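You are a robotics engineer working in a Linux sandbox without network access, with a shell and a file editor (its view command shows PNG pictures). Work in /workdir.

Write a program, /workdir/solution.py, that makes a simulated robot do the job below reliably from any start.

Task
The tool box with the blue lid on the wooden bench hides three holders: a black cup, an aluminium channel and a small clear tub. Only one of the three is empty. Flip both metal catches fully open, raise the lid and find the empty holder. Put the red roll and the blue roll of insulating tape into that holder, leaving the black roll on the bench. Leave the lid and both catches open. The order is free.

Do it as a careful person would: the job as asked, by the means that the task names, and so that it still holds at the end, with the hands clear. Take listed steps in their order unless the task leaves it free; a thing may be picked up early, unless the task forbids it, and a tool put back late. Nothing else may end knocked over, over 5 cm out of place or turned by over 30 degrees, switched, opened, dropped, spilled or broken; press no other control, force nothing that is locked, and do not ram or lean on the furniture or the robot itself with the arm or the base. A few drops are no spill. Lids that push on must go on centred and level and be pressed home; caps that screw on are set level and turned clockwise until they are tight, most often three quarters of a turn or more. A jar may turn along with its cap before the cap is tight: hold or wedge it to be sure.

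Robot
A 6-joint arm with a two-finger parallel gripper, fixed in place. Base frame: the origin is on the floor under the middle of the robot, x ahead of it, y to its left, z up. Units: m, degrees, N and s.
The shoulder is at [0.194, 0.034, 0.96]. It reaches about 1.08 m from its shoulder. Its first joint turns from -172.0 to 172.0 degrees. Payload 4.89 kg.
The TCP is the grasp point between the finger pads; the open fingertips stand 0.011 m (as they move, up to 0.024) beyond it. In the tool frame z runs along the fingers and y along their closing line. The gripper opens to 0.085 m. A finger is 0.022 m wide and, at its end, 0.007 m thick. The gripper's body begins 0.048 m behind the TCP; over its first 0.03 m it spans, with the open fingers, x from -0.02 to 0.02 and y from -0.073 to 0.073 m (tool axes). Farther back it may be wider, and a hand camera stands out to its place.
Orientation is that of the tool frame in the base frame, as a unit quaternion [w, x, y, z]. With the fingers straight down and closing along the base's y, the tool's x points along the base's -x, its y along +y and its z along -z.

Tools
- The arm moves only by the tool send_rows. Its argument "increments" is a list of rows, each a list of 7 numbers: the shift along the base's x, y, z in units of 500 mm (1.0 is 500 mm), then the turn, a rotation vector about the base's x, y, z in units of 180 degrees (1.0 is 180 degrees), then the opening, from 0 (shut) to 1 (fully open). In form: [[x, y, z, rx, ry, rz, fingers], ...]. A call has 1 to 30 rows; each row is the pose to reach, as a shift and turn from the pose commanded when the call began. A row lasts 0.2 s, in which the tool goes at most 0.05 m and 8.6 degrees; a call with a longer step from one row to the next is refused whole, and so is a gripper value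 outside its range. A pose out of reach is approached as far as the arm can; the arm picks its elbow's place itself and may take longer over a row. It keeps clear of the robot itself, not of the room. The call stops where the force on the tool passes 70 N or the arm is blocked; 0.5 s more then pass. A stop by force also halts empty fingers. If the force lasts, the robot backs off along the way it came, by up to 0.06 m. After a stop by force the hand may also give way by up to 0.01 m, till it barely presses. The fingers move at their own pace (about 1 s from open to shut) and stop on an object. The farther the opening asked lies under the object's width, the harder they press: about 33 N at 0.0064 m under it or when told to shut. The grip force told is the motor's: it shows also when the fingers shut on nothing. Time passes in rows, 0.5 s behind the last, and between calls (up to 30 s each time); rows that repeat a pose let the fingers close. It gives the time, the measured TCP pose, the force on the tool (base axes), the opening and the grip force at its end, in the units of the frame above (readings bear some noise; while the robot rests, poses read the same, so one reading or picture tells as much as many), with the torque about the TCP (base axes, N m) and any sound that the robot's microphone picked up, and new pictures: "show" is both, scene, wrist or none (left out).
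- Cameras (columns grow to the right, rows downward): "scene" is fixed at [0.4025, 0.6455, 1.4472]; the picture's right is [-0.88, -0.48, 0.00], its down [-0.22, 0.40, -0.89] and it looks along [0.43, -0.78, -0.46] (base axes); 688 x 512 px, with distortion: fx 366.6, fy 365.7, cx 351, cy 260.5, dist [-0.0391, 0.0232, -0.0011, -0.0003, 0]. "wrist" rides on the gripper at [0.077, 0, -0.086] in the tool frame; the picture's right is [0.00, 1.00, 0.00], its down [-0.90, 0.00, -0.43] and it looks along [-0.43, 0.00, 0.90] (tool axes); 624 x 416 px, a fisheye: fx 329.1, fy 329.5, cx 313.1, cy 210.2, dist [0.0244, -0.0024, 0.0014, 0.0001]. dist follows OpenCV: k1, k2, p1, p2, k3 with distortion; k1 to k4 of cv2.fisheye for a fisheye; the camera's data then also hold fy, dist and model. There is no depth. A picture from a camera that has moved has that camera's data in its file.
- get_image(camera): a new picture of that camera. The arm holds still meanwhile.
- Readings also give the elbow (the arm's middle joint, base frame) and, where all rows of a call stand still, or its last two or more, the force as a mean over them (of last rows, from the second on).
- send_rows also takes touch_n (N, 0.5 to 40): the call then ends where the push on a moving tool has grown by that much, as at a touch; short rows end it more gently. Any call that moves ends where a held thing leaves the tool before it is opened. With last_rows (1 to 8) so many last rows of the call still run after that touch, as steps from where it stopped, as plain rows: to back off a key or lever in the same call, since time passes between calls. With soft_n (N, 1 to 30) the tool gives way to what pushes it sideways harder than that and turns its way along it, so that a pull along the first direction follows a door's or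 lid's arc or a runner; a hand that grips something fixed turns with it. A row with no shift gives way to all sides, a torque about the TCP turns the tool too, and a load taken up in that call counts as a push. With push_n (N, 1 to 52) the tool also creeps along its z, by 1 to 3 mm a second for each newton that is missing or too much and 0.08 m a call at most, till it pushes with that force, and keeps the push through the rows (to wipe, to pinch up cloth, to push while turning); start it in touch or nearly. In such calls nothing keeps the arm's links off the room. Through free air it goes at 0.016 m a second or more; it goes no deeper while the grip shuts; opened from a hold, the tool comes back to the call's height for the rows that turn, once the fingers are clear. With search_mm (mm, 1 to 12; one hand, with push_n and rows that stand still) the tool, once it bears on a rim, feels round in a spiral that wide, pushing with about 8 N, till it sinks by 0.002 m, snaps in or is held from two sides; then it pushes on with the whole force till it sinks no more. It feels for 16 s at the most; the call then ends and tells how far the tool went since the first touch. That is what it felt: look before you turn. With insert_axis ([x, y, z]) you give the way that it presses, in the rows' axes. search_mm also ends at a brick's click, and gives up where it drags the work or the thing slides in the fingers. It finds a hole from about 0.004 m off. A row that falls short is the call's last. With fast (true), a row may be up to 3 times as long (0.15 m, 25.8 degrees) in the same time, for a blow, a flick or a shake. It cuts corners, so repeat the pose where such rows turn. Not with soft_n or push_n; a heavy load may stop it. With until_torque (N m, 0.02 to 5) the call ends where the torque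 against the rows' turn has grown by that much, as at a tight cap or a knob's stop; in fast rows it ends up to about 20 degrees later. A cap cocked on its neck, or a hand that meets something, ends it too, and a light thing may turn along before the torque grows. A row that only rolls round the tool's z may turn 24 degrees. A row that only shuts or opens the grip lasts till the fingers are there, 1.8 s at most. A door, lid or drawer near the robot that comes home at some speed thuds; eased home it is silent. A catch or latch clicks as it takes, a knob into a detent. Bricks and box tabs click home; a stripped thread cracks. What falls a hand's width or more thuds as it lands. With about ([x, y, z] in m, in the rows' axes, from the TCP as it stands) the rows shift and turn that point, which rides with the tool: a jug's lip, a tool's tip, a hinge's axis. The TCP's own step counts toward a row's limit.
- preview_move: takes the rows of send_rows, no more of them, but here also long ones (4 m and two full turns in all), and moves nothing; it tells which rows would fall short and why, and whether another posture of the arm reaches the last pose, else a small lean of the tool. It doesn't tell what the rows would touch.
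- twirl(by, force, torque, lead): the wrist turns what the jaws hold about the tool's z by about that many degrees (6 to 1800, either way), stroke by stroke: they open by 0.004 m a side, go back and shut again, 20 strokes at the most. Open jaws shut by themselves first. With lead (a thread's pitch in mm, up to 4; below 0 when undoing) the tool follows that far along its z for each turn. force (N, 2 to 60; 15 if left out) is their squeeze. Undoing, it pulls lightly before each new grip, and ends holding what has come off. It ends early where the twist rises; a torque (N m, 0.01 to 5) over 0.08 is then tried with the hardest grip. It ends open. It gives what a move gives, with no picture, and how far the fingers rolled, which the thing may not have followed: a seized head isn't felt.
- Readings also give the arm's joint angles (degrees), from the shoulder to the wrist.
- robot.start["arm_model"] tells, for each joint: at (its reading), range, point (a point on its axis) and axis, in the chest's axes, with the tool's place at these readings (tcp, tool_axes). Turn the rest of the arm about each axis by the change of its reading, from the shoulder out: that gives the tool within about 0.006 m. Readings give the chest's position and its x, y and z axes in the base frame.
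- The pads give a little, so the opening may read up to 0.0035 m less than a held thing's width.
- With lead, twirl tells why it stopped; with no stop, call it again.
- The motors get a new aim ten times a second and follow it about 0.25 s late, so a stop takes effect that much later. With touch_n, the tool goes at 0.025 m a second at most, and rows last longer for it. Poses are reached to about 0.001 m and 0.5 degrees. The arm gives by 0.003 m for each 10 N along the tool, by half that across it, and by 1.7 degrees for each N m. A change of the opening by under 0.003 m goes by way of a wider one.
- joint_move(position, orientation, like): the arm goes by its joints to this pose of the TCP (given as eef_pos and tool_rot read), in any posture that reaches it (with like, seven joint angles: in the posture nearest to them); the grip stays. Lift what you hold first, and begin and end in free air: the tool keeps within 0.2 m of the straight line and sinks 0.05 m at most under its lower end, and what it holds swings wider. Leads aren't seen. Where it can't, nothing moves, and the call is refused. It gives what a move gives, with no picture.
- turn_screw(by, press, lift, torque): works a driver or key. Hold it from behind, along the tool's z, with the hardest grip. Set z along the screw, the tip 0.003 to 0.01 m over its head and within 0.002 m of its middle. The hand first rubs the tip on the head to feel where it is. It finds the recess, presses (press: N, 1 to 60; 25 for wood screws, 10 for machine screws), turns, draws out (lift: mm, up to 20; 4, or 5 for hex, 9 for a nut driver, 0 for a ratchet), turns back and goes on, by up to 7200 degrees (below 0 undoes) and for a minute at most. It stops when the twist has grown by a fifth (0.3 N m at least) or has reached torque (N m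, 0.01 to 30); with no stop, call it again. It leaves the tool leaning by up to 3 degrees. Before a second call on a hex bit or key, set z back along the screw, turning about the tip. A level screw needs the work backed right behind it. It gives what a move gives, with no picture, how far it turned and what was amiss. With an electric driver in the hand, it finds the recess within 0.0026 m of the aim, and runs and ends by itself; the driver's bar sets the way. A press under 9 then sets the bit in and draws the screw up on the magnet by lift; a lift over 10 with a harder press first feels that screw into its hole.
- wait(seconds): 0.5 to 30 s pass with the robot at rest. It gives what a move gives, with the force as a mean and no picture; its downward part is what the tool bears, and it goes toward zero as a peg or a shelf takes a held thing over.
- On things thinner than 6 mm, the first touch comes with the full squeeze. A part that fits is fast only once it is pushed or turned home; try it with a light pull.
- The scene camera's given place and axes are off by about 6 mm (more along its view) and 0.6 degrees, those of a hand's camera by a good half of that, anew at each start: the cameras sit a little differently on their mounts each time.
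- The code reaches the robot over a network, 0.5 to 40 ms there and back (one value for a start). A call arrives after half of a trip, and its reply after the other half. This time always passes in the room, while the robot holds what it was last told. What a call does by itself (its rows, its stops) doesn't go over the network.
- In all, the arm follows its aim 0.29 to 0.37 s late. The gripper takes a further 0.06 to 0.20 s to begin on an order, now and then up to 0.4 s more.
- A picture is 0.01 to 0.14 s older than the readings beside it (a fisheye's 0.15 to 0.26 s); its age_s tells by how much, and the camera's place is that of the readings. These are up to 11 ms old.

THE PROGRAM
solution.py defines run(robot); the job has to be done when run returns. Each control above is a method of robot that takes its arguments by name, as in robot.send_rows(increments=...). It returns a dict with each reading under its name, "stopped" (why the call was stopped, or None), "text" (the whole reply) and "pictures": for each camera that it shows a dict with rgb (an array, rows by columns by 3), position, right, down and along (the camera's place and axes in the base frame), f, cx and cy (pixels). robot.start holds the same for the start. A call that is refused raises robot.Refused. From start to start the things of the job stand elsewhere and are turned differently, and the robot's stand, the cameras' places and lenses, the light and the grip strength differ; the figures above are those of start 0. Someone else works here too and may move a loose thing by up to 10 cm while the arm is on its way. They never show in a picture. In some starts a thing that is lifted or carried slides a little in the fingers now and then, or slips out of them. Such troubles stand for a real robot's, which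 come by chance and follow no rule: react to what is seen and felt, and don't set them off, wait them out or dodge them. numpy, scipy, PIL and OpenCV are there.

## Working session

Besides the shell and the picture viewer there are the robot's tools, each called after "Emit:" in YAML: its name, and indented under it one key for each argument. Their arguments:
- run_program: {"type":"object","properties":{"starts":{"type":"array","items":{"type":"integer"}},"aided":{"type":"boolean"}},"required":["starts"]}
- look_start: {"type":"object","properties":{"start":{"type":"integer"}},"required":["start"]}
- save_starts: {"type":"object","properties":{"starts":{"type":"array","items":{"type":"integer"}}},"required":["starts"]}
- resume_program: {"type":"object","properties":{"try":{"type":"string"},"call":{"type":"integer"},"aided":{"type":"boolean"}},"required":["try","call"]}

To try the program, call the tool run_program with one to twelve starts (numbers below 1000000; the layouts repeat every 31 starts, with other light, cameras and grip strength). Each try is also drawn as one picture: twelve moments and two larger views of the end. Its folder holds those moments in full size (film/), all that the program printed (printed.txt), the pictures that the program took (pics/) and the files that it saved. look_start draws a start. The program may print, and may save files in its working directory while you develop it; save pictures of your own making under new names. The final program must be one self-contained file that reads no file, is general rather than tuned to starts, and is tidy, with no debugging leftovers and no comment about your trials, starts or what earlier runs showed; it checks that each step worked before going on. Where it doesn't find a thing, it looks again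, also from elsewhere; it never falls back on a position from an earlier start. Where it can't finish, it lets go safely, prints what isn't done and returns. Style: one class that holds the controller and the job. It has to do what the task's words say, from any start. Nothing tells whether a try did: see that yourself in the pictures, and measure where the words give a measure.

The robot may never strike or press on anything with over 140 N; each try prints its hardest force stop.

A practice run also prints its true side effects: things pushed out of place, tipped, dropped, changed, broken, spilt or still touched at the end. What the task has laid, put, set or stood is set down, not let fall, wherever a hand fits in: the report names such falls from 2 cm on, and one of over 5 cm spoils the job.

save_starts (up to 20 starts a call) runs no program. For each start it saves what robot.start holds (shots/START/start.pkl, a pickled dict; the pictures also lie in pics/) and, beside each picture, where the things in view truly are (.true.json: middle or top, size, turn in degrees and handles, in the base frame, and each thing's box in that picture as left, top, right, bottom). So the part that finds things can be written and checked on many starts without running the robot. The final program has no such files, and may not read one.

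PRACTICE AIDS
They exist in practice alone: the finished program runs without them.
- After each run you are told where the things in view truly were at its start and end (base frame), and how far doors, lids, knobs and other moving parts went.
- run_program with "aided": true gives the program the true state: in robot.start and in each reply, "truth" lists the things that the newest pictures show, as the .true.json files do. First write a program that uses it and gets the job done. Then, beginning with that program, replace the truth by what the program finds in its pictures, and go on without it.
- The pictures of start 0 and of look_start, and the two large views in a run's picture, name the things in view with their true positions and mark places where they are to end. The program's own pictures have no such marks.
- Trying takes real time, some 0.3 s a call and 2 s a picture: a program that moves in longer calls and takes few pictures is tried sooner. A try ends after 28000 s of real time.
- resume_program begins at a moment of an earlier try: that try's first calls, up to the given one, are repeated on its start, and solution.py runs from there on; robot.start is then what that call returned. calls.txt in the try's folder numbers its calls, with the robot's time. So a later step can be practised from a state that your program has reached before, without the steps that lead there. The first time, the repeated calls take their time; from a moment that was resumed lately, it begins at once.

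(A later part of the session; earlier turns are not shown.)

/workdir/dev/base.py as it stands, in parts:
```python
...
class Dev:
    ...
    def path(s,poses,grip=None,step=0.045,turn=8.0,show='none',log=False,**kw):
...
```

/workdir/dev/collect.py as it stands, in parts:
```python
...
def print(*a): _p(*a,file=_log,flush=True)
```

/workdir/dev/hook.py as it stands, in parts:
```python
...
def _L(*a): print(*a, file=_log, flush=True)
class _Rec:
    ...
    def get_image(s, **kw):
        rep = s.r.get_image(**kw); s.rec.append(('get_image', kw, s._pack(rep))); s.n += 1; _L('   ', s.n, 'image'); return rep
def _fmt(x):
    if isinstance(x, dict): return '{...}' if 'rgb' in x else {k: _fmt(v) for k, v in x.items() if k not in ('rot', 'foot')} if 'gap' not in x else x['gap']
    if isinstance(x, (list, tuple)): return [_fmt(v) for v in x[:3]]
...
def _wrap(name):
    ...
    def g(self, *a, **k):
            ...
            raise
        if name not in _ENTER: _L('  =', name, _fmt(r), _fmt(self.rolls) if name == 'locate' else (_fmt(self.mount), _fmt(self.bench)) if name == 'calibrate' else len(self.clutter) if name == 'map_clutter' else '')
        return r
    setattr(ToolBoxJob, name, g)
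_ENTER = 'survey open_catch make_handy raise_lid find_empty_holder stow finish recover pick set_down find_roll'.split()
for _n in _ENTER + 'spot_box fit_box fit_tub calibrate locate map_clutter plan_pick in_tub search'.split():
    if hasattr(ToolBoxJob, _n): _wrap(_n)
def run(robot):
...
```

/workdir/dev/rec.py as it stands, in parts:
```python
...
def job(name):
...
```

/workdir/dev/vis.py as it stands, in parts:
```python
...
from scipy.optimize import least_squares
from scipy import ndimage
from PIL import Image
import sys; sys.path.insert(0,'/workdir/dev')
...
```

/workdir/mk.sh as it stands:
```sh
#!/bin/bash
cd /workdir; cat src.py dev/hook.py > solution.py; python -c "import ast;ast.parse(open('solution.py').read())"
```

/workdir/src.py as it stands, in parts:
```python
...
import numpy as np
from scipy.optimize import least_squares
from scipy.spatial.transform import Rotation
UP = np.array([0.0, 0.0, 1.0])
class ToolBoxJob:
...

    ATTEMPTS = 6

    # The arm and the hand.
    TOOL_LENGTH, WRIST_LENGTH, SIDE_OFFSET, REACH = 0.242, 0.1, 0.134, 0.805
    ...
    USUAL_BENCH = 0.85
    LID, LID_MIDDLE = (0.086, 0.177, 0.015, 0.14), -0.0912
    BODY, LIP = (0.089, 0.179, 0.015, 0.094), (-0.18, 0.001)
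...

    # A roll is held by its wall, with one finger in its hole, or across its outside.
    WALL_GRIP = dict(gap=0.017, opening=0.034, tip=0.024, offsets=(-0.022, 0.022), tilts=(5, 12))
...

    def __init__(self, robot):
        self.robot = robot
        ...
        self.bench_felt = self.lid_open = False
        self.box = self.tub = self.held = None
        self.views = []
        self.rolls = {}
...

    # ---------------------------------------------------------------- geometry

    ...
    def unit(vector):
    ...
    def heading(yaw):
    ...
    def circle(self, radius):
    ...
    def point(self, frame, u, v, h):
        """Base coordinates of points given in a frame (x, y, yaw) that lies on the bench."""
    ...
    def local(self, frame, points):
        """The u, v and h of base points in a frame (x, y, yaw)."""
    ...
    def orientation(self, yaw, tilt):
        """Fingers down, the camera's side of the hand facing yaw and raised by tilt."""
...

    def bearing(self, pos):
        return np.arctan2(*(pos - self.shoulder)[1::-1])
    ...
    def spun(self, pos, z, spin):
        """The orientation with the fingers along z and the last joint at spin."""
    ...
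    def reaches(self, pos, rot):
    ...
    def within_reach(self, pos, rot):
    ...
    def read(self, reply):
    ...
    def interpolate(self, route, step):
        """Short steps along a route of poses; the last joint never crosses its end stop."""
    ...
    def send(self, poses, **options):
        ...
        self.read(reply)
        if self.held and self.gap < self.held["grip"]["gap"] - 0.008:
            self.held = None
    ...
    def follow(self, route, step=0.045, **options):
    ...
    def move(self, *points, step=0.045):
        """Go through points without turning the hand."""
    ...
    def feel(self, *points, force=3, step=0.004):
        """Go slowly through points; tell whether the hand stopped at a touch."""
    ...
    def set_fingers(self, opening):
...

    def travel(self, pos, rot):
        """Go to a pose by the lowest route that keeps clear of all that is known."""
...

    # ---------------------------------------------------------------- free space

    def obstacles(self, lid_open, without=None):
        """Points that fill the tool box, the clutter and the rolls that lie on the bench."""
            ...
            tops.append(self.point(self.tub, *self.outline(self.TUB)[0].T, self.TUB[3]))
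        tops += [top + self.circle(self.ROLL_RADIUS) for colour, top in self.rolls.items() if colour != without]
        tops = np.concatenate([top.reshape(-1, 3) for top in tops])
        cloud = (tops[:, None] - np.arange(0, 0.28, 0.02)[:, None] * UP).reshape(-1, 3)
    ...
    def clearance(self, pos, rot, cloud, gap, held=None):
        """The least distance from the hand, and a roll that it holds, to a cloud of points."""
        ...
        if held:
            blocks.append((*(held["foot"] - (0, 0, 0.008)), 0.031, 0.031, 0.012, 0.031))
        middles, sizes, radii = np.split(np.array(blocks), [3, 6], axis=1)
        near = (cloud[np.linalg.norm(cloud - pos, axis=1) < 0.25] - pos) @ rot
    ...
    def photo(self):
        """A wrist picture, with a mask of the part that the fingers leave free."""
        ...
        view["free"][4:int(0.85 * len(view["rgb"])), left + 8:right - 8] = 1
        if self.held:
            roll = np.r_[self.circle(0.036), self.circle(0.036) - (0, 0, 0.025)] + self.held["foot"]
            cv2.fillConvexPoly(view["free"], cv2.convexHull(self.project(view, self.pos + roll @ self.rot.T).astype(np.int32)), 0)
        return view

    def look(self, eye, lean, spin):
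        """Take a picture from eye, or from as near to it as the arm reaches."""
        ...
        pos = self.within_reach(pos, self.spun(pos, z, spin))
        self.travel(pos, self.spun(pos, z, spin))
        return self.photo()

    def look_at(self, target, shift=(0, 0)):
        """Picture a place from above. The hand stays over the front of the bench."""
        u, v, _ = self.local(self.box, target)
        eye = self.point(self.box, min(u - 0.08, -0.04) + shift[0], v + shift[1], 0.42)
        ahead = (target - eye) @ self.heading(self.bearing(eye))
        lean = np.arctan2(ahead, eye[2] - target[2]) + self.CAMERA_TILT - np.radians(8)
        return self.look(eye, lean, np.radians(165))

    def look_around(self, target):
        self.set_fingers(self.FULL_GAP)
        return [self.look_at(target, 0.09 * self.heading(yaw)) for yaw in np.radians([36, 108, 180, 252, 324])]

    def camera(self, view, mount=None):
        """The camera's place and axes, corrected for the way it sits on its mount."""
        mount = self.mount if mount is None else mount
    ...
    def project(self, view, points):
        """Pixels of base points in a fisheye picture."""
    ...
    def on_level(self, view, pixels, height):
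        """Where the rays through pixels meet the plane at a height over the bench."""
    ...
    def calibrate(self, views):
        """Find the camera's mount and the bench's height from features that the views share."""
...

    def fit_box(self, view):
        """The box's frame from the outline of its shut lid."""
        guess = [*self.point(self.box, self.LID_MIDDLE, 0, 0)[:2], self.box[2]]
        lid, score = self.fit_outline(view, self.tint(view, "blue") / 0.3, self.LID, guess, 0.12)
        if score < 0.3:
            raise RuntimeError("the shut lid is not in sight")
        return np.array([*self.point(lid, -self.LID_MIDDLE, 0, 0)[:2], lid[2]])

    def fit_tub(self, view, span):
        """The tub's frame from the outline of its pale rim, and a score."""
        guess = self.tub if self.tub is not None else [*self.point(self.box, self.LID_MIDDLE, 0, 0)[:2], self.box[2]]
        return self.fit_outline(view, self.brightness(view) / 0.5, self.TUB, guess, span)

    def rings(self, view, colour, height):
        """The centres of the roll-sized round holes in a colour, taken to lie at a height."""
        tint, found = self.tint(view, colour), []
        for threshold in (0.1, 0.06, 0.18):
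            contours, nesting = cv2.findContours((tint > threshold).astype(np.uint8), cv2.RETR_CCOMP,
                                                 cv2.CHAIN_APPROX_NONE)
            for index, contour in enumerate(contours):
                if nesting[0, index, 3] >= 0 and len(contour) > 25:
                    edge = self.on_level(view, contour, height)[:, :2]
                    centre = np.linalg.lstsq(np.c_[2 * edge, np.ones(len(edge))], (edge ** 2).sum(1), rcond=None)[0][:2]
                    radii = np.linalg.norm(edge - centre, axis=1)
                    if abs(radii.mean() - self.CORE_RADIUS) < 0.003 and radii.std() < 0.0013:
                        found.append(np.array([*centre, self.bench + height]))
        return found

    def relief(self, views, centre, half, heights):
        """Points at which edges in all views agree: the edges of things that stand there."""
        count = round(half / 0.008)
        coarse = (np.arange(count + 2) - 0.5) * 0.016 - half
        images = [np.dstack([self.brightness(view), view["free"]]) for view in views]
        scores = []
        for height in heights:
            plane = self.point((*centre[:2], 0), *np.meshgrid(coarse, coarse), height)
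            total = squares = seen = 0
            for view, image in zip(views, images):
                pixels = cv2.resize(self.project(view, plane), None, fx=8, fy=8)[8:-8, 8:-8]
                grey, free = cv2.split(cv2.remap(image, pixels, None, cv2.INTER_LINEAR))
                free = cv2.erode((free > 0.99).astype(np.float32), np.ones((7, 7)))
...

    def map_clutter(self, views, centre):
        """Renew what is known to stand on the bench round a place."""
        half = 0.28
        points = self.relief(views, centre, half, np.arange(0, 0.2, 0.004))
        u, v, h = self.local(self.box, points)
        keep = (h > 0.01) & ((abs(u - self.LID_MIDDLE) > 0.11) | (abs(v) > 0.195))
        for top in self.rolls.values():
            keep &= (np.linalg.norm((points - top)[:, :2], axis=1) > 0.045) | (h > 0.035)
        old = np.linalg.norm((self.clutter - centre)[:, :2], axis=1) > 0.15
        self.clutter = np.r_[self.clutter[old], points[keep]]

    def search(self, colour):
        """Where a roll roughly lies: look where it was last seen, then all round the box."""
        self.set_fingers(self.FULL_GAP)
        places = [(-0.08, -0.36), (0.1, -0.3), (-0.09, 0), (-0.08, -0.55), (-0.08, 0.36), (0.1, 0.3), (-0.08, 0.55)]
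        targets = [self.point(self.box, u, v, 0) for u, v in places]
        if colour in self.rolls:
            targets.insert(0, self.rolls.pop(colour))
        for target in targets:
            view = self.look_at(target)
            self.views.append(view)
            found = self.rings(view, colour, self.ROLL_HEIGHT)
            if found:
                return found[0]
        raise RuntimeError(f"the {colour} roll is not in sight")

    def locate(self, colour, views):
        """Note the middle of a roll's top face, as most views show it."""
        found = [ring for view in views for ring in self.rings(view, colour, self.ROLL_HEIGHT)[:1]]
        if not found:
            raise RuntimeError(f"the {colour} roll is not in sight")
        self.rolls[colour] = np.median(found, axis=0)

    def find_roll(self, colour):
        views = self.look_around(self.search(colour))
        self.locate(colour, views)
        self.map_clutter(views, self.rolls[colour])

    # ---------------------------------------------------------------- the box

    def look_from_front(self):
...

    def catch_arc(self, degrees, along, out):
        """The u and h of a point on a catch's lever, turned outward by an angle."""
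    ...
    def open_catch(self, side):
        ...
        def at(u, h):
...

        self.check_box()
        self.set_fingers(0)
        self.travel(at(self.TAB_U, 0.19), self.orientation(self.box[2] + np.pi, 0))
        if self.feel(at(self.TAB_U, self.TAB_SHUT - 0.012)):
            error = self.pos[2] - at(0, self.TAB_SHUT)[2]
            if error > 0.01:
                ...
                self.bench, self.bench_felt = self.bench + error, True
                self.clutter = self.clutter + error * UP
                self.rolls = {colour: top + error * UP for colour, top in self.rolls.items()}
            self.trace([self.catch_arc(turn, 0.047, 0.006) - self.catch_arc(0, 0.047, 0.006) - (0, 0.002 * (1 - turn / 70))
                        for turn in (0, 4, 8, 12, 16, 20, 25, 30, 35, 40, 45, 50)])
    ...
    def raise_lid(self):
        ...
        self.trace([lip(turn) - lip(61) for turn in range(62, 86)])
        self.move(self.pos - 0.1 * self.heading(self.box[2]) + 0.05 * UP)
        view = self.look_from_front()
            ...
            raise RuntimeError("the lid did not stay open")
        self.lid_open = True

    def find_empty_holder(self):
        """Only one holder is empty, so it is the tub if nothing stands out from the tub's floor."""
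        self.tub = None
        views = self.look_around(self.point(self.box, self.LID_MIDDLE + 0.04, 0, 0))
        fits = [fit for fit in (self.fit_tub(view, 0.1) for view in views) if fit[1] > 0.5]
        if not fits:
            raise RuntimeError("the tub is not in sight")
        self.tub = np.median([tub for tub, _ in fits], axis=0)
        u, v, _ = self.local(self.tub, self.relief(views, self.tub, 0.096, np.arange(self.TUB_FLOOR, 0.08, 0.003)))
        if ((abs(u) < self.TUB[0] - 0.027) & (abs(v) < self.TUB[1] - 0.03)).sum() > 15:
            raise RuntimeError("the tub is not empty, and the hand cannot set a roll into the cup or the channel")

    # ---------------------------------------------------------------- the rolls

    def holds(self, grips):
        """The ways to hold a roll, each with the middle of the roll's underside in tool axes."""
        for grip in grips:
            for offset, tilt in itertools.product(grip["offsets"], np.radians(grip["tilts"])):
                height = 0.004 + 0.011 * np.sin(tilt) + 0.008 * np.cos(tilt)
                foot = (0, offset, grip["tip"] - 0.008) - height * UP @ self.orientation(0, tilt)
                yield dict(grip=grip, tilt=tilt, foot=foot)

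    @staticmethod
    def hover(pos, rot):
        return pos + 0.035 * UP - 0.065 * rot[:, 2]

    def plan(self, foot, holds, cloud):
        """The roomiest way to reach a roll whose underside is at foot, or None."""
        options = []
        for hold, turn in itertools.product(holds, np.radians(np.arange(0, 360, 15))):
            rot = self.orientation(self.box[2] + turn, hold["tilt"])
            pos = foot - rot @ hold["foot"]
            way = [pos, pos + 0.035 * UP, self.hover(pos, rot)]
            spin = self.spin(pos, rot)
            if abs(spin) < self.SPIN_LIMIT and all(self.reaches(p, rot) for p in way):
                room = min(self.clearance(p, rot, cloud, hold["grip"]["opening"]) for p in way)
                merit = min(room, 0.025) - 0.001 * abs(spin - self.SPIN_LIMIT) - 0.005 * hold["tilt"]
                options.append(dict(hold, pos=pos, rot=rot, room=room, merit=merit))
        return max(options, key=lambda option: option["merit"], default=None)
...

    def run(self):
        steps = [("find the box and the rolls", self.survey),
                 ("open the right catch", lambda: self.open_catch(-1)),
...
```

View /workdir/v/m.png

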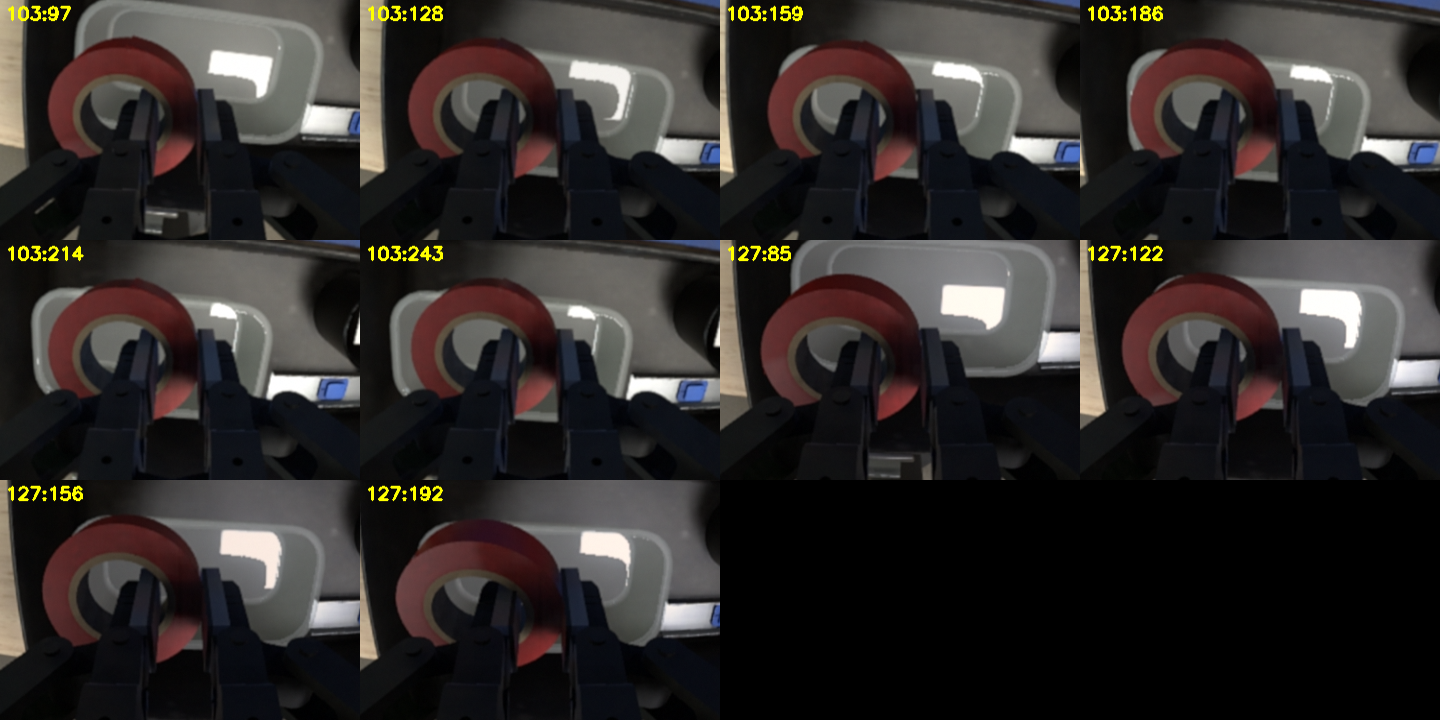

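```bash
cd /workdir
python - <<'E'
s=open('src.py').read()
def between(a,b,new):
    global s
    i=s.index(a); j=s.index(b,i); s=s[:i]+new+s[j:]
def rep(a,b):
    global s
    assert s.count(a)==1,(s.count(a),a); s=s.replace(a,b)

between("    # A roll is held by its wall","    def __init__",'''    # A roll is held by its wall, with one finger in its hole, across its outside, or, when it
    # stands on its edge, across its faces.
    WALL_GRIP = dict(gap=0.017, opening=0.034, tip=0.024, offsets=(-0.022, 0.022), tilts=(5, 12))
    OUTER_GRIP = dict(gap=0.061, opening=0.08, tip=0.019, offsets=(0.0,), tilts=(5, 15, 25, 32, 39))
    FACE_GRIP = dict(gap=0.018, opening=0.032)

''')
between("        self.box = self.tub = self.held = None","    # ---------------------------------------------------------------- geometry",'''        self.box = self.tub = self.held = self.wanted = None
        self.roll_side = -1
        self.rolls, self.last_seen, self.placed = {}, {}, set()
        self.clutter = np.empty((0, 3))

''')
rep('''    def bearing(self, pos):''','''    def roll_axes(self, axis):
        """A frame whose z is a roll's axis."""
        return Rotation.align_vectors([axis], [UP])[0].as_matrix()

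    def bearing(self, pos):''')
rep('''            self.held = None
            raise RuntimeError("the roll slipped''','''            self.last_seen[self.wanted], self.held = self.pos, None
            raise RuntimeError("the roll slipped''')
rep('self.held["grip"]["gap"]','self.held["gap"]')
between("    def travel(self","    # ---------------------------------------------------------------- free space",'''    def route(self, start, goal, cloud):
        """The lowest route between two poses that keeps clear of a cloud of points."""
        enough = min(0.02, *(self.clearance(*end, cloud, self.gap, self.held) for end in (start, goal))) - 0.002
        options = []
        for level in min(start[0][2], goal[0][2]) + np.array([0, 0.03, 0.06, 0.085, 0.11, 0.15, 0.2, 0.26, 0.33]):
            route = [(self.within_reach(np.r_[pos[:2], level], rot), rot) for pos, rot in (start, goal) if pos[2] < level]
            route.append(goal)
            room = min(self.clearance(*pose, cloud, self.gap, self.held) for pose in self.interpolate([start, *route], 0.02))
            if room >= enough:
                return route
            options.append((room, route))
        return max(options, key=lambda option: option[0])[1]

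    def travel(self, *goals):
        """Go through poses, keeping clear of all that is known."""
        cloud, route = self.obstacles(self.lid_open), [(self.pos, self.rot)]
        for goal in goals:
            route += self.route(route[-1], goal, cloud)
        if self.follow(route[1:]):
            raise RuntimeError("the hand was stopped on its way")

''')
rep('''        tops += [top + self.circle(self.ROLL_RADIUS) for colour, top in self.rolls.items() if colour != without]
''','''        for colour, (centre, axis) in self.rolls.items():
            if colour != without:
                tops.append(centre + (self.circle(self.ROLL_RADIUS) + self.ROLL_HEIGHT / 2 * UP) @ self.roll_axes(axis).T)
''')
rep('''            blocks.append((*(held["foot"] - (0, 0, 0.008)), 0.031, 0.031, 0.012, 0.031))
''','''            size = self.ROLL_RADIUS * np.sqrt(1 - held["axis"] ** 2) + self.ROLL_HEIGHT / 2 * abs(held["axis"])
            blocks.append((*held["centre"], *size, min(size[:2])))
''')
between("        if self.held:\n            roll = np.r_","        return view",'''        if self.held:
            roll = np.r_[self.circle(0.036) + 0.012 * UP, self.circle(0.036) - 0.012 * UP] + self.held["centre"]
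            patch = cv2.convexHull(self.project(view, self.pos + roll @ self.rot.T).astype(np.int32))
            cv2.fillConvexPoly(view["free"], patch, 0)
''')
rep("        self.travel(pos, self.spun(pos, z, spin))\n","        self.travel((pos, self.spun(pos, z, spin)))\n")
rep('''        u, v, _ = self.local(self.box, target)
        eye = self.point(self.box, min(u - 0.08, -0.04) + shift[0], v + shift[1], 0.42)
        ahead = (target - eye) @ self.heading(self.bearing(eye))
        lean = np.arctan2(ahead, eye[2] - target[2]) + self.CAMERA_TILT - np.radians(8)
''','''        self.set_fingers(self.FULL_GAP)
        u, v, _ = self.local(self.box, target)
        eye = self.point(self.box, min(u - 0.06, -0.04) + shift[0], v + shift[1], 0.42)
        lean = np.arctan2((target - eye) @ self.heading(self.bearing(eye)), 0.42) + self.CAMERA_TILT - np.radians(8)
''')
rep('''        self.set_fingers(self.FULL_GAP)
        return [self.look_at(target''','''        return [self.look_at(target''')
between("    def fit_box(self","    def relief(self",'''    def fit_box(self, view):
        """Find the box's frame from the outline of its shut lid, or of its dark body when open."""
        guess = [*self.point(self.box, self.MIDDLE, 0, 0)[:2], self.box[2]]
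        if self.lid_open:
            middle, score = self.fit_outline(view, -self.brightness(view) / 0.5, self.BODY, guess, 0.12)
        else:
            middle, score = self.fit_outline(view, self.tint(view, "blue") / 0.3, self.LID, guess, 0.12)
        if score < 0.45:
            raise RuntimeError("the tool box is not in sight")
        self.box = np.array([*self.point(middle, -self.MIDDLE, 0, 0)[:2], middle[2]])

    def fit_tub(self, view, guess, span):
        """The tub's frame from the outline of its pale rim, and a score."""
        return self.fit_outline(view, self.brightness(view) / 0.5, self.TUB, guess, span)

    def ring(self, view, colour, level):
        """The centre of a roll that lies flat at a level over the bench, from its hole; or None."""
        tint = self.tint(view, colour)
        for threshold in (0.1, 0.06, 0.18):
            contours, nesting = cv2.findContours((tint > threshold).astype(np.uint8), cv2.RETR_CCOMP,
                                                 cv2.CHAIN_APPROX_NONE)
            for index, contour in enumerate(contours):
                if nesting[0, index, 3] >= 0 and len(contour) > 25:
                    edge = self.on_level(view, contour, level + self.ROLL_HEIGHT)[:, :2]
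                    centre = np.linalg.lstsq(np.c_[2 * edge, np.ones(len(edge))], (edge ** 2).sum(1), rcond=None)[0][:2]
                    radii = np.linalg.norm(edge - centre, axis=1)
                    if abs(radii.mean() - self.CORE_RADIUS) < 0.003 and radii.std() < 0.0013:
                        return np.array([*centre, self.bench + level + self.ROLL_HEIGHT / 2])
        return None

    def flat_roll(self, views, colour):
        """The centre and axis of a roll that lies flat on the bench, as the views agree; or None."""
        found = [centre for centre in (self.ring(view, colour, 0) for view in views) if centre is not None]
        if len(found) < 2 or np.sort(np.linalg.norm(found - np.median(found, axis=0), axis=1))[-1 - len(found) // 4] > 0.002:
            return None
        return np.median(found, axis=0), UP

    def tumbled_roll(self, views, colour, near):
        """The centre and axis of a roll in any pose, from the shapes of its colour; or None."""
        steps = np.arange(-0.25, 0.25, 0.006)
        grid = self.point((*near[:2], 0), *np.meshgrid(steps, steps, np.arange(0.004, 0.11, 0.006))).reshape(len(steps), -1, 3)
        marks = []
        for view in views:
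            _, labels, stats, _ = cv2.connectedComponentsWithStats((self.tint(view, colour) > 0.11).astype(np.uint8))
            small = stats[labels, cv2.CC_STAT_AREA] < 6000
            marks.append(view["free"] * np.where(labels == 0, -1, small).astype(np.float32))
        votes = sum(cv2.remap(mark, self.project(view, grid), None, cv2.INTER_NEAREST) for view, mark in zip(views, marks))
        labels, _ = ndimage.label(ndimage.binary_dilation(votes.reshape(len(steps), len(steps), -1) >= 3))
        sizes = np.bincount(labels.ravel())[1:]
        fits = [self.fit_roll(views, marks, grid.reshape(-1, 3)[labels.ravel() == label].mean(0))
                for label in 1 + np.argsort(-sizes)[:4] if sizes[label - 1] > 60]
        score, centre, axis = max(fits, key=lambda fit: fit[0], default=(0, None, None))
        return (centre, axis) if score > 0.6 else None

    def fit_roll(self, views, marks, guess):
        """Fit a roll's shape to pixels marked 1 (its colour) or -1 (not); give a score and its pose."""
        eyes, rays, values = [], [], []
        for view, mark in zip(views, marks):
            place, axes = self.camera(view)
            pixels = 2 * np.argwhere(mark[::2, ::2])
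            directions = self.rays(view, pixels[:, ::-1]) @ axes
            close = np.linalg.norm(np.cross(guess - place, directions), axis=1) < 0.05
            eyes += [place - guess] * close.sum()
            rays.append(directions[close])
            values.append(mark[tuple(pixels[close].T)])
        eyes, rays, values = np.array(eyes), np.concatenate(rays), np.concatenate(values)
        eyes = (eyes - rays * (eyes * rays).sum(1, keepdims=True)).astype(np.float32)
        rays, weights = rays.astype(np.float32), np.where(values > 0, 1, -0.5) / max((values > 0).sum(), 1)

        def scores(poses):
            centres, axes = poses[:, :3].astype(np.float32), self.unit(poses[:, 3:]).astype(np.float32)
            slope, over = axes @ rays.T + 1e-6, axes @ eyes.T - (axes * centres).sum(1, keepdims=True)
            a, b = 1.000001 - slope ** 2, -centres @ rays.T - over * slope
            c = (eyes ** 2).sum(1) - 2 * centres @ eyes.T + (centres ** 2).sum(1, keepdims=True) - over ** 2
            enter, leave = (-over / slope + side * self.ROLL_HEIGHT / 2 / abs(slope) for side in (-1, 1))
            nearest = np.clip(-b / a, enter, leave)
            hit = (a * nearest + 2 * b) * nearest + c < self.ROLL_RADIUS ** 2
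            return (hit & ((a * enter + 2 * b) * enter + c > self.CORE_RADIUS ** 2)) @ weights

        noise = np.random.default_rng(0)
        poses = noise.normal(size=(1200, 6)) * np.repeat([0.008, 1], 3)
        for spread in 0.85 ** np.arange(18):
            poses[:, 3:] = self.unit(poses[:, 3:]) * np.where(poses[:, 5:] < 0, -1, 1)
            best = poses[np.argsort(-scores(poses))[:20]]
            poses = np.r_[best, np.repeat(best, 10, axis=0) + spread * noise.normal(size=(200, 6)) * np.repeat([0.005, 0.2], 3)]
        return scores(best[:1])[0], guess + best[0, :3], best[0, 3:]

''')
between("    def map_clutter(self","    def catch_arc(self",'''    def map_clutter(self, views, centre):
        """Renew what is known to stand round a place, apart from the box, the tub and the rolls."""
        points = self.relief(views, centre, 0.28, np.arange(0, 0.2, 0.004))
        u, v, h = self.local(self.box, points)
        within = np.maximum(abs(u - self.MIDDLE) - self.BODY[0], abs(v) - self.BODY[1])
        keep = within > 0.02
        if self.tub is not None:
            across, along, _ = self.local(self.tub, points)
            keep |= (within < -0.025) & (h < 0.08) & ((abs(across) > self.TUB[0] + 0.01) | (abs(along) > self.TUB[1] + 0.01))
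        points = np.r_[self.clutter[np.linalg.norm((self.clutter - centre)[:, :2], axis=1) > 0.18], points[keep & (h > 0.01)]]
        for middle, axis in self.rolls.values():
            offsets = (points - middle) @ self.roll_axes(axis)
            points = points[(np.hypot(*offsets[:, :2].T) > self.ROLL_RADIUS + 0.014) | (abs(offsets[:, 2]) > 0.024)]
        self.clutter = points

    def find_roll(self, colour):
        """Look round the place where a roll was last seen, then all round the box."""
        side = self.roll_side
        targets = [self.point(self.box, u, v, 0) for u, v in ((0, 0.35 * side), (-0.07, 0), (-0.08, 0.55 * side), (0, -0.35 * side))]
        for target in [self.last_seen[colour], *targets] if colour in self.last_seen else targets:
            for _ in range(2):
                views = self.look_around(target)
                roll = self.flat_roll(views, colour) or self.tumbled_roll(views, colour, target)
                if not roll:
                    break
                distance, target = np.linalg.norm((roll[0] - target)[:2]), roll[0]
                if distance < 0.12:
                    self.rolls[colour], self.last_seen[colour] = roll, target
                    self.map_clutter(views, target)
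                    return
        raise RuntimeError(f"the {colour} roll is not in sight")

    # ---------------------------------------------------------------- the box

    def look_at_box(self):
        self.set_fingers(self.FULL_GAP)
        return self.look(self.point(self.box, self.MIDDLE - 0.02, 0, 0.45), np.radians(22), np.radians(165))

    def find_box(self):
        """Find the box, and calibrate the wrist camera on pictures of it and of the bench beside it."""
        self.box = self.spot_box(self.robot.get_image(camera="scene")["pictures"]["scene"])
        for yaw in np.radians([0, 35, 70, -35, -70]):
            if self.box is None:
                eye = self.shoulder + 0.55 * self.heading(yaw) + 0.35 * UP
                self.box = self.spot_box(self.look(eye, np.radians(45), np.radians(165)))
        if self.box is None:
            raise RuntimeError("the tool box is not in sight")
        views = [self.look(self.point(self.box, u, v, 0.43), np.radians(lean), np.radians(spin))
                 for u, v, lean, spin in ((-0.25, 0, -5, 0), (-0.16, 0.08, 10, 80))]
        views.append(self.look_at_box())
        self.fit_box(views[-1])
        beside = self.look_around(self.point(self.box, -0.03, 0.34 * self.roll_side, 0))
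        self.calibrate(views + beside)
        self.fit_box(views[-1])
        for colour in self.COLOURS:
            roll = self.flat_roll(beside, colour)
            if roll:
                self.last_seen[colour] = roll[0]

''')
rep('''        self.check_box()
        self.set_fingers(0)
        self.travel(at(self.TAB_U, 0.19), self.orientation(self.box[2] + np.pi, 0))
''','''        self.fit_box(self.look_at_box())
        self.set_fingers(0)
        self.travel((at(self.TAB_U, 0.19), self.orientation(self.box[2] + np.pi, 0)))
''')
rep('''                self.clutter = self.clutter + error * UP
                self.rolls = {colour: top + error * UP for colour, top in self.rolls.items()}
''','')
rep('''        self.check_box()
        self.set_fingers(0)
        rot = self.orientation(self.box[2] + np.pi, np.radians(-65))
        self.travel(self.point(self.box, -0.25, 0, 0.2), rot)
''','''        self.fit_box(self.look_at_box())
        self.set_fingers(0)
        rot = self.orientation(self.box[2] + np.pi, np.radians(-65))
        self.travel((self.point(self.box, -0.25, 0, 0.2), rot))
''')
between("        self.move(self.pos - 0.1 * self.heading(self.box[2])","    def run(self):",'''        self.lid_open = True
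        self.move(self.pos - 0.1 * self.heading(self.box[2]) + 0.05 * UP)
        if not self.shows_open(self.look_at_box()):
            self.lid_open = False
            raise RuntimeError("the lid did not stay open")

    def shows_open(self, view):
        """Whether the lid's blue lies behind the hinge and not over the box."""
        blue = (self.tint(view, "blue") > 0.14).astype(np.float32)
        u, v = np.meshgrid(np.linspace(-0.05, 0.05, 12), np.linspace(-0.15, 0.15, 30))
        over, behind = (cv2.remap(blue, self.project(view, self.point(self.box, u + shift, v, 0.1)), None,
                                  cv2.INTER_LINEAR).mean() for shift in (-0.11, 0.07))
        return over < 0.25 and behind > 0.5

    def find_tub(self, view):
        tub, score = self.fit_tub(view, [*self.point(self.box, self.MIDDLE, 0, 0)[:2], self.box[2]], 0.1)
        if score < 0.5:
            raise RuntimeError("the tub is not in sight")
        self.tub = tub

    def look_inside(self):
        view = self.look_at_box()
        self.fit_box(view)
        self.find_tub(view)
        return view

    def find_empty_holder(self):
        """Only one holder is empty, so it is the tub if nothing stands out from the tub's floor."""
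        self.look_inside()
        views = self.look_around(self.point(self.tub, 0.02, 0, 0))
        u, v, _ = self.local(self.tub, self.relief(views, self.tub, 0.096, np.arange(self.TUB_FLOOR, 0.08, 0.003)))
        if ((abs(u) < self.TUB[0] - 0.027) & (abs(v) < self.TUB[1] - 0.03)).sum() > 15:
            raise RuntimeError("the tub is not empty, and the hand cannot set a roll into the cup or the channel")

    # ---------------------------------------------------------------- the rolls

    def holds(self, *grips):
        """Ways to hold a roll: the hand's axes in the roll's frame, and the roll's centre and axis in the hand's."""
        found = []
        for grip in grips:
            if grip is self.FACE_GRIP:
                for side in (-1, 1):
                    axes = self.orientation(0, 0) @ Rotation.from_euler("x", side * np.pi / 2).as_matrix()
                    found.append(dict(grip, axes=axes, axis=axes[2], centre=np.array([0, 0, 0.035])))
                continue
            for offset, tilt in itertools.product(grip["offsets"], np.radians(grip["tilts"])):
                axes = self.orientation(0, tilt)
                over_centre = 0.004 + 0.011 * np.sin(tilt) + 0.008 * np.cos(tilt) - self.ROLL_HEIGHT / 2
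                centre = (0, offset, grip["tip"] - 0.008) - over_centre * axes[2]
                found.append(dict(grip, axes=axes, axis=axes[2], centre=centre))
        return found

    def plan(self, roll, holds, cloud, room):
        """The best pose in which to hold a roll with at least some room round the hand, or None."""
        options = []
        for hold, turn in itertools.product(holds, self.box[2] + np.radians(np.arange(0, 360, 15))):
            rot = self.roll_axes(roll[1]) @ Rotation.from_euler("z", turn).as_matrix() @ hold["axes"]
            pos = roll[0] - rot @ hold["centre"]
            way = [pos, pos + 0.035 * UP, pos - 0.05 * rot[:, 2], pos - 0.1 * rot[:, 2]]
            spin = self.spin(pos, rot)
            if (rot[2, 2] < -0.65 and abs(spin) < self.SPIN_LIMIT and all(self.reaches(p, rot) for p in way)
                    and pos[2] + 0.019 * rot[2, 2] > self.bench + 0.003):
                free = min(self.clearance(p, rot, cloud, hold["opening"]) for p in way)
                merit = min(free, 0.018) - 0.002 * abs(spin - hold.get("spin", spin)) - 0.01 * rot[2, 2]
                options += [dict(hold, pos=pos, rot=rot, room=free, merit=merit)] * (free > room)
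        return max(options, key=lambda option: option["merit"], default=None)

    def pick(self, colour, plan):
        """Take a last look at a roll from close by and grip it."""
        pos, rot = plan["pos"], plan["rot"]
        self.travel((pos - 0.1 * rot[:, 2], rot))
        self.set_fingers(plan["opening"])
        centre, axis = self.rolls.pop(colour)
        if axis is UP:
            seen = self.ring(self.photo(), colour, centre[2] - self.bench - self.ROLL_HEIGHT / 2)
            if seen is None or np.linalg.norm(seen - centre) > 0.008:
                raise RuntimeError(f"the {colour} roll is no longer where it was seen")
            pos = pos + seen - centre
            self.move(pos - 0.04 * rot[:, 2])
        if self.feel(pos, force=3 if axis is UP else 6) and np.linalg.norm(self.pos - pos) > 0.005:
            raise RuntimeError("the fingers met something on their way down")
        self.set_fingers(0)
        if abs(self.gap - plan["gap"]) > 0.005:
            raise RuntimeError("the fingers did not close on the roll")
        self.held = dict(plan, pos=self.pos)

    def set_down(self, pos):
        """Lower the held roll until it rests at about pos, let go of it and withdraw."""
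        if not self.feel(pos - 0.012 * UP) or self.pos[2] - pos[2] > 0.018:
            raise RuntimeError("the roll did not come to rest where it should")
        self.release()

    def release(self):
        self.last_seen[self.wanted], self.held = self.pos + self.rot @ self.held["centre"], None
        self.set_fingers(min(self.gap + (0.016 if self.gap > 0.04 else 0.006), self.FULL_GAP))
        self.move(self.pos - 0.04 * self.rot[:, 2], step=0.01)
        self.move(self.within_reach(self.pos - 0.07 * self.rot[:, 2], self.rot))

    def shift_roll(self, colour):
        """Lay a roll flat on a free part of the bench from which it can be taken by its wall."""
        area = self.point(self.box, -0.06, 0.37 * self.roll_side, 0)
        self.map_clutter(self.look_around(area), area)
        plan = self.plan(self.rolls[colour], self.holds(self.OUTER_GRIP, self.WALL_GRIP, self.FACE_GRIP),
                         self.obstacles(self.lid_open, colour), -0.008)
        if not plan:
            raise RuntimeError(f"the hand has no room at the {colour} roll")
        # A roll held across its faces is set down leaning far over, so that it tips flat.
        lean = np.radians(45 if abs(plan["axis"][1]) > 0.5 else 0)
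        height = self.ROLL_RADIUS * np.sin(lean) + self.ROLL_HEIGHT / 2 * np.cos(lean)
        cloud = self.obstacles(True, colour)
        spots = self.point(self.box, *np.meshgrid(np.arange(-0.14, 0.05, 0.045), self.roll_side * np.arange(0.28, 0.47, 0.045)), 0)
        spots = sorted(spots.reshape(-1, 3), key=lambda spot: 0.05 * np.linalg.norm(spot - plan["pos"])
                       - np.linalg.norm((cloud - spot)[:, :2], axis=1).min(initial=0.09))
        hold = dict(plan, spin=self.spin(plan["pos"], plan["rot"]))
        for spot in spots:
            axis = UP * np.cos(lean) + self.heading(self.box[2]) * np.sin(lean)
            down = self.plan((spot + height * UP, axis), [hold], cloud, 0.015)
            if down and self.plan((spot + self.ROLL_HEIGHT / 2 * UP, UP), self.holds(self.WALL_GRIP), cloud, 0.015):
                self.pick(colour, plan)
                self.travel((self.pos + 0.035 * UP, self.rot), (down["pos"] + 0.035 * UP, down["rot"]))
                self.set_down(down["pos"])
                self.find_roll(colour)
                return
        raise RuntimeError(f"there is no free place for the {colour} roll")

    def make_handy(self, colour):
        """See to it that a roll can be taken by its wall while the lid is open."""
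        self.wanted = colour
        if colour not in self.rolls:
            self.find_roll(colour)
        if not self.plan(self.rolls[colour], self.holds(self.WALL_GRIP), self.obstacles(True, colour), 0.004):
            self.shift_roll(colour)

    def seat(self, hold, end):
        """The pose that puts a roll, held by its wall, at one end of the tub."""
        centre = self.point(self.tub, 0, end * self.TUB_SEAT, self.TUB_FLOOR + self.ROLL_HEIGHT / 2)
        rot = Rotation.from_euler("z", self.tub[2] + np.pi * (hold["centre"][1] * end > 0)).as_matrix() @ hold["axes"]
        pos = centre - rot @ hold["centre"]
        rot = self.spun(pos, rot[:, 2], np.clip(self.spin(pos, rot), -self.SPIN_LIMIT, self.SPIN_LIMIT))
        return centre - rot @ hold["centre"], rot

    def in_tub(self, view, colour):
        """The centre of a roll if the view shows it lying in the tub, else None."""
        centre = self.ring(view, colour, self.TUB_FLOOR)
        if centre is None or (np.abs(self.local(self.tub, centre)[:2]) > np.subtract(self.TUB[:2], 0.025)).any():
            return None
        return centre

    def stow(self, colour):
        """Carry a roll to a free end of the tub and set it down there."""
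        self.make_handy(colour)
        ends = [-np.sign(self.local(self.tub, self.rolls[other][0])[1]) for other in self.placed] or [-1, 1]
        holds = [dict(hold, end=end, spin=self.spin(*self.seat(hold, end)))
                 for hold in self.holds(self.WALL_GRIP) for end in ends]
        plan = self.plan(self.rolls[colour], holds, self.obstacles(True, colour), 0.004)
        if not plan:
            raise RuntimeError(f"the hand has no room at the {colour} roll")
        self.pick(colour, plan)
        pos, rot = self.seat(plan, plan["end"])
        way = [(self.pos + 0.035 * UP, self.rot), (pos + 0.11 * UP, rot)]
        _, v, h = self.local(self.box, way[0][0])
        beside = self.point(self.box, self.MIDDLE - 0.02, np.sign(v) * 0.27, h), rot
        if abs(v) > 0.3 and self.clearance(*beside, self.obstacles(True), self.gap, self.held) > 0.01:
            way.insert(1, beside)
        self.travel(*way)
        tub, score = self.fit_tub(self.photo(), self.tub, 0.005)
        if score < 0.35:
            raise RuntimeError("the tub is no longer where it was seen")
        self.move(pos + 0.07 * UP)
        self.set_down(pos)
        centre = self.in_tub(self.look_inside(), colour)
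        if centre is None:
            raise RuntimeError(f"the {colour} roll is not lying in the tub")
        self.rolls[colour] = centre, UP
        self.placed.add(colour)

    # ---------------------------------------------------------------- the job

    def recover(self):
        """Put back a roll that is still held, take the hand away and look at the open box anew."""
        self.rolls.pop(self.wanted, None)
        if self.held:
            self.travel((self.pos + 0.04 * UP, self.rot), (self.held["pos"] + 0.035 * UP, self.held["rot"]))
            self.feel(self.held["pos"] - 0.012 * UP)
            self.release()
        else:
            if self.opening == 0 and self.gap > 0.003:
                self.set_fingers(min(self.gap + 0.01, self.FULL_GAP))
            self.move(self.within_reach(self.pos - 0.08 * self.rot[:, 2], self.rot))
        if self.tub is not None:
            self.look_inside()

    def attempt(self, name, step):
        for _ in range(self.ATTEMPTS):
            try:
                step()
                return True
            except (RuntimeError, self.robot.Refused) as trouble:
                print(f"Trying to {name}: {trouble}.")
            try:
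                self.recover()
            except (RuntimeError, self.robot.Refused) as trouble:
                print(f"Backing away: {trouble}.")
        return False

    def finish(self):
        view = self.look_inside()
        if not self.shows_open(view) or any(self.in_tub(view, colour) is None for colour in self.COLOURS):
            raise RuntimeError("the open box does not show both rolls in the tub")

''')
rep('''("find the box and the rolls", self.survey)''','''("find the tool box", self.find_box)''')
rep("    ATTEMPTS = 6\n",'    ATTEMPTS = 6\n    COLOURS = ("red", "blue")\n')
rep("from scipy.optimize","from scipy import ndimage\nfrom scipy.optimize")
s=s.replace("LID_MIDDLE","MIDDLE")
open('src.py','w').write(s)

h=open('dev/hook.py').read()
i=h.index("_ENTER = "); j=h.index("    if hasattr")
h=h[:i]+'''_ENTER = 'find_box open_catch make_handy shift_roll raise_lid find_empty_holder stow finish recover pick set_down find_roll'.split()
for _n in _ENTER + 'spot_box fit_outline calibrate flat_roll tumbled_roll fit_roll map_clutter plan in_tub shows_open'.split():
'''+h[j:]
h=h.replace("if k not in ('rot', 'foot')} if 'gap' not in x else x['gap']","if k in ('gap', 'pos', 'room', 'end', 'spin', 'axis')}")
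h=h.replace("_fmt(self.rolls) if name == 'locate' else ","")
h=h.replace("_L('   ', s.n, 'image'); return rep","_L('   ', s.n, 'image'); j = s.job; s.rec[-1][2]['state'] = {k: getattr(j, k) for k in ('mount', 'bench', 'seen_bench', 'box', 'tub', 'lid_open', 'held', 'pos', 'rot', 'gap')}; return rep")
open('dev/hook.py','w').write(h)
E
sed -i "s/    b=\[l for l in log.*/    b=[l for l in log if '= fit_box' in l or '= spot_box' in l]; j.box=np.array(eval(b[min(2,len(b)-1)].split('_box')[1]))/; s/j.read(next((rec\[k\]\[2\] for k in range(n,0,-1) if rec\[k\]\[0\]==\"send_rows\"),st));/& j.__dict__.update(rec[n][2].get('state',{}));/" dev/rec.py
cat > /tmp/a.py <<'E'
import sys; sys.path.insert(0,'dev')
from rec import *
import time
j,view,rec=job('010_start127'); j.lid_open=True
for n in (64,66,68,70,72):
    v=view(n); g=[*j.point(j.box,j.MIDDLE,0,0)[:2],j.box[2]]; print(j.fit_outline(v,-j.brightness(v)/0.5,j.BODY,g,0.12),j.shows_open(v),'true .595 .497')
V=[view(n) for n in (231,233,235,239)]
t=time.time(); f=j.fit_roll
j.fit_roll=lambda *a:(print(r:=f(*a)),r)[1]
print(j.tumbled_roll(V,'red',j.point(j.box,-0.08,0,0)),time.time()-t,'true .641 .502 .884')
V=[view(n) for n in (102,104,106,108,110)]
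for c in ('red','blue'): t=time.time(); print(j.flat_roll(V,c),j.tumbled_roll(V,c,j.point(j.box,0,-0.36,0)),time.time()-t)
V=[view(n) for n in (64,66,68,70,72)]
for c in ('red','blue'): t=time.time(); print(j.flat_roll(V,c),j.tumbled_roll(V,c,j.point(j.box,-.07,0,0)),time.time()-t)
E
python /tmp/a.py
```

```text
(array([0.5968, 0.4971, 0.8079]), np.float64(0.7092007563664363)) True true .595 .497
(array([0.5921, 0.4941, 0.7781]), np.float64(0.6600372314453125)) True true .595 .497
(array([0.5898, 0.4906, 0.7832]), np.float64(0.6995972009013882)) True true .595 .497
(array([0.5928, 0.4932, 0.7911]), np.float64(0.7317064073350694)) True true .595 .497
(array([0.5964, 0.4962, 0.804 ]), np.float64(0.6947272738119713)) True true .595 .497
None 0.042504072189331055 true .641 .502 .884
(np.float64(0.9067961165048537), array([0.9252, 0.3113, 0.8606]), array([0.0585, 0.0476, 0.9971]))
(array([0.9251, 0.3109, 0.8598]), array([0., 0., 1.])) (array([0.9252, 0.3113, 0.8606]), array([0.0585, 0.0476, 0.9971])) 0.8056900501251221
(np.float64(0.4438282647584975), array([1.1145, 0.08  , 0.9031]), array([-0.7961, -0.4139,  0.4416]))
(np.float64(0.9227574750830558), array([0.954 , 0.2043, 0.859 ]), array([-0.0229, -0.03  ,  0.9993]))
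(array([0.9538, 0.204 , 0.8598]), array([0., 0., 1.])) (array([0.954 , 0.2043, 0.859 ]), array([-0.0229, -0.03  ,  0.9993])) 1.0895886421203613
(array([0.9254, 0.3115, 0.8598]), array([0., 0., 1.])) None 0.06724071502685547
(np.float64(0.33081570996978854), array([0.6386, 0.3833, 0.8463]), array([-0.8305, -0.5554,  0.0419]))
(array([0.9537, 0.2039, 0.8598]), array([0., 0., 1.])) None 0.5730471611022949/workdir/src.py:483: RuntimeWarning: divide by zero encountered in divide
  nearest = np.clip(-b / a, enter, leave)
```

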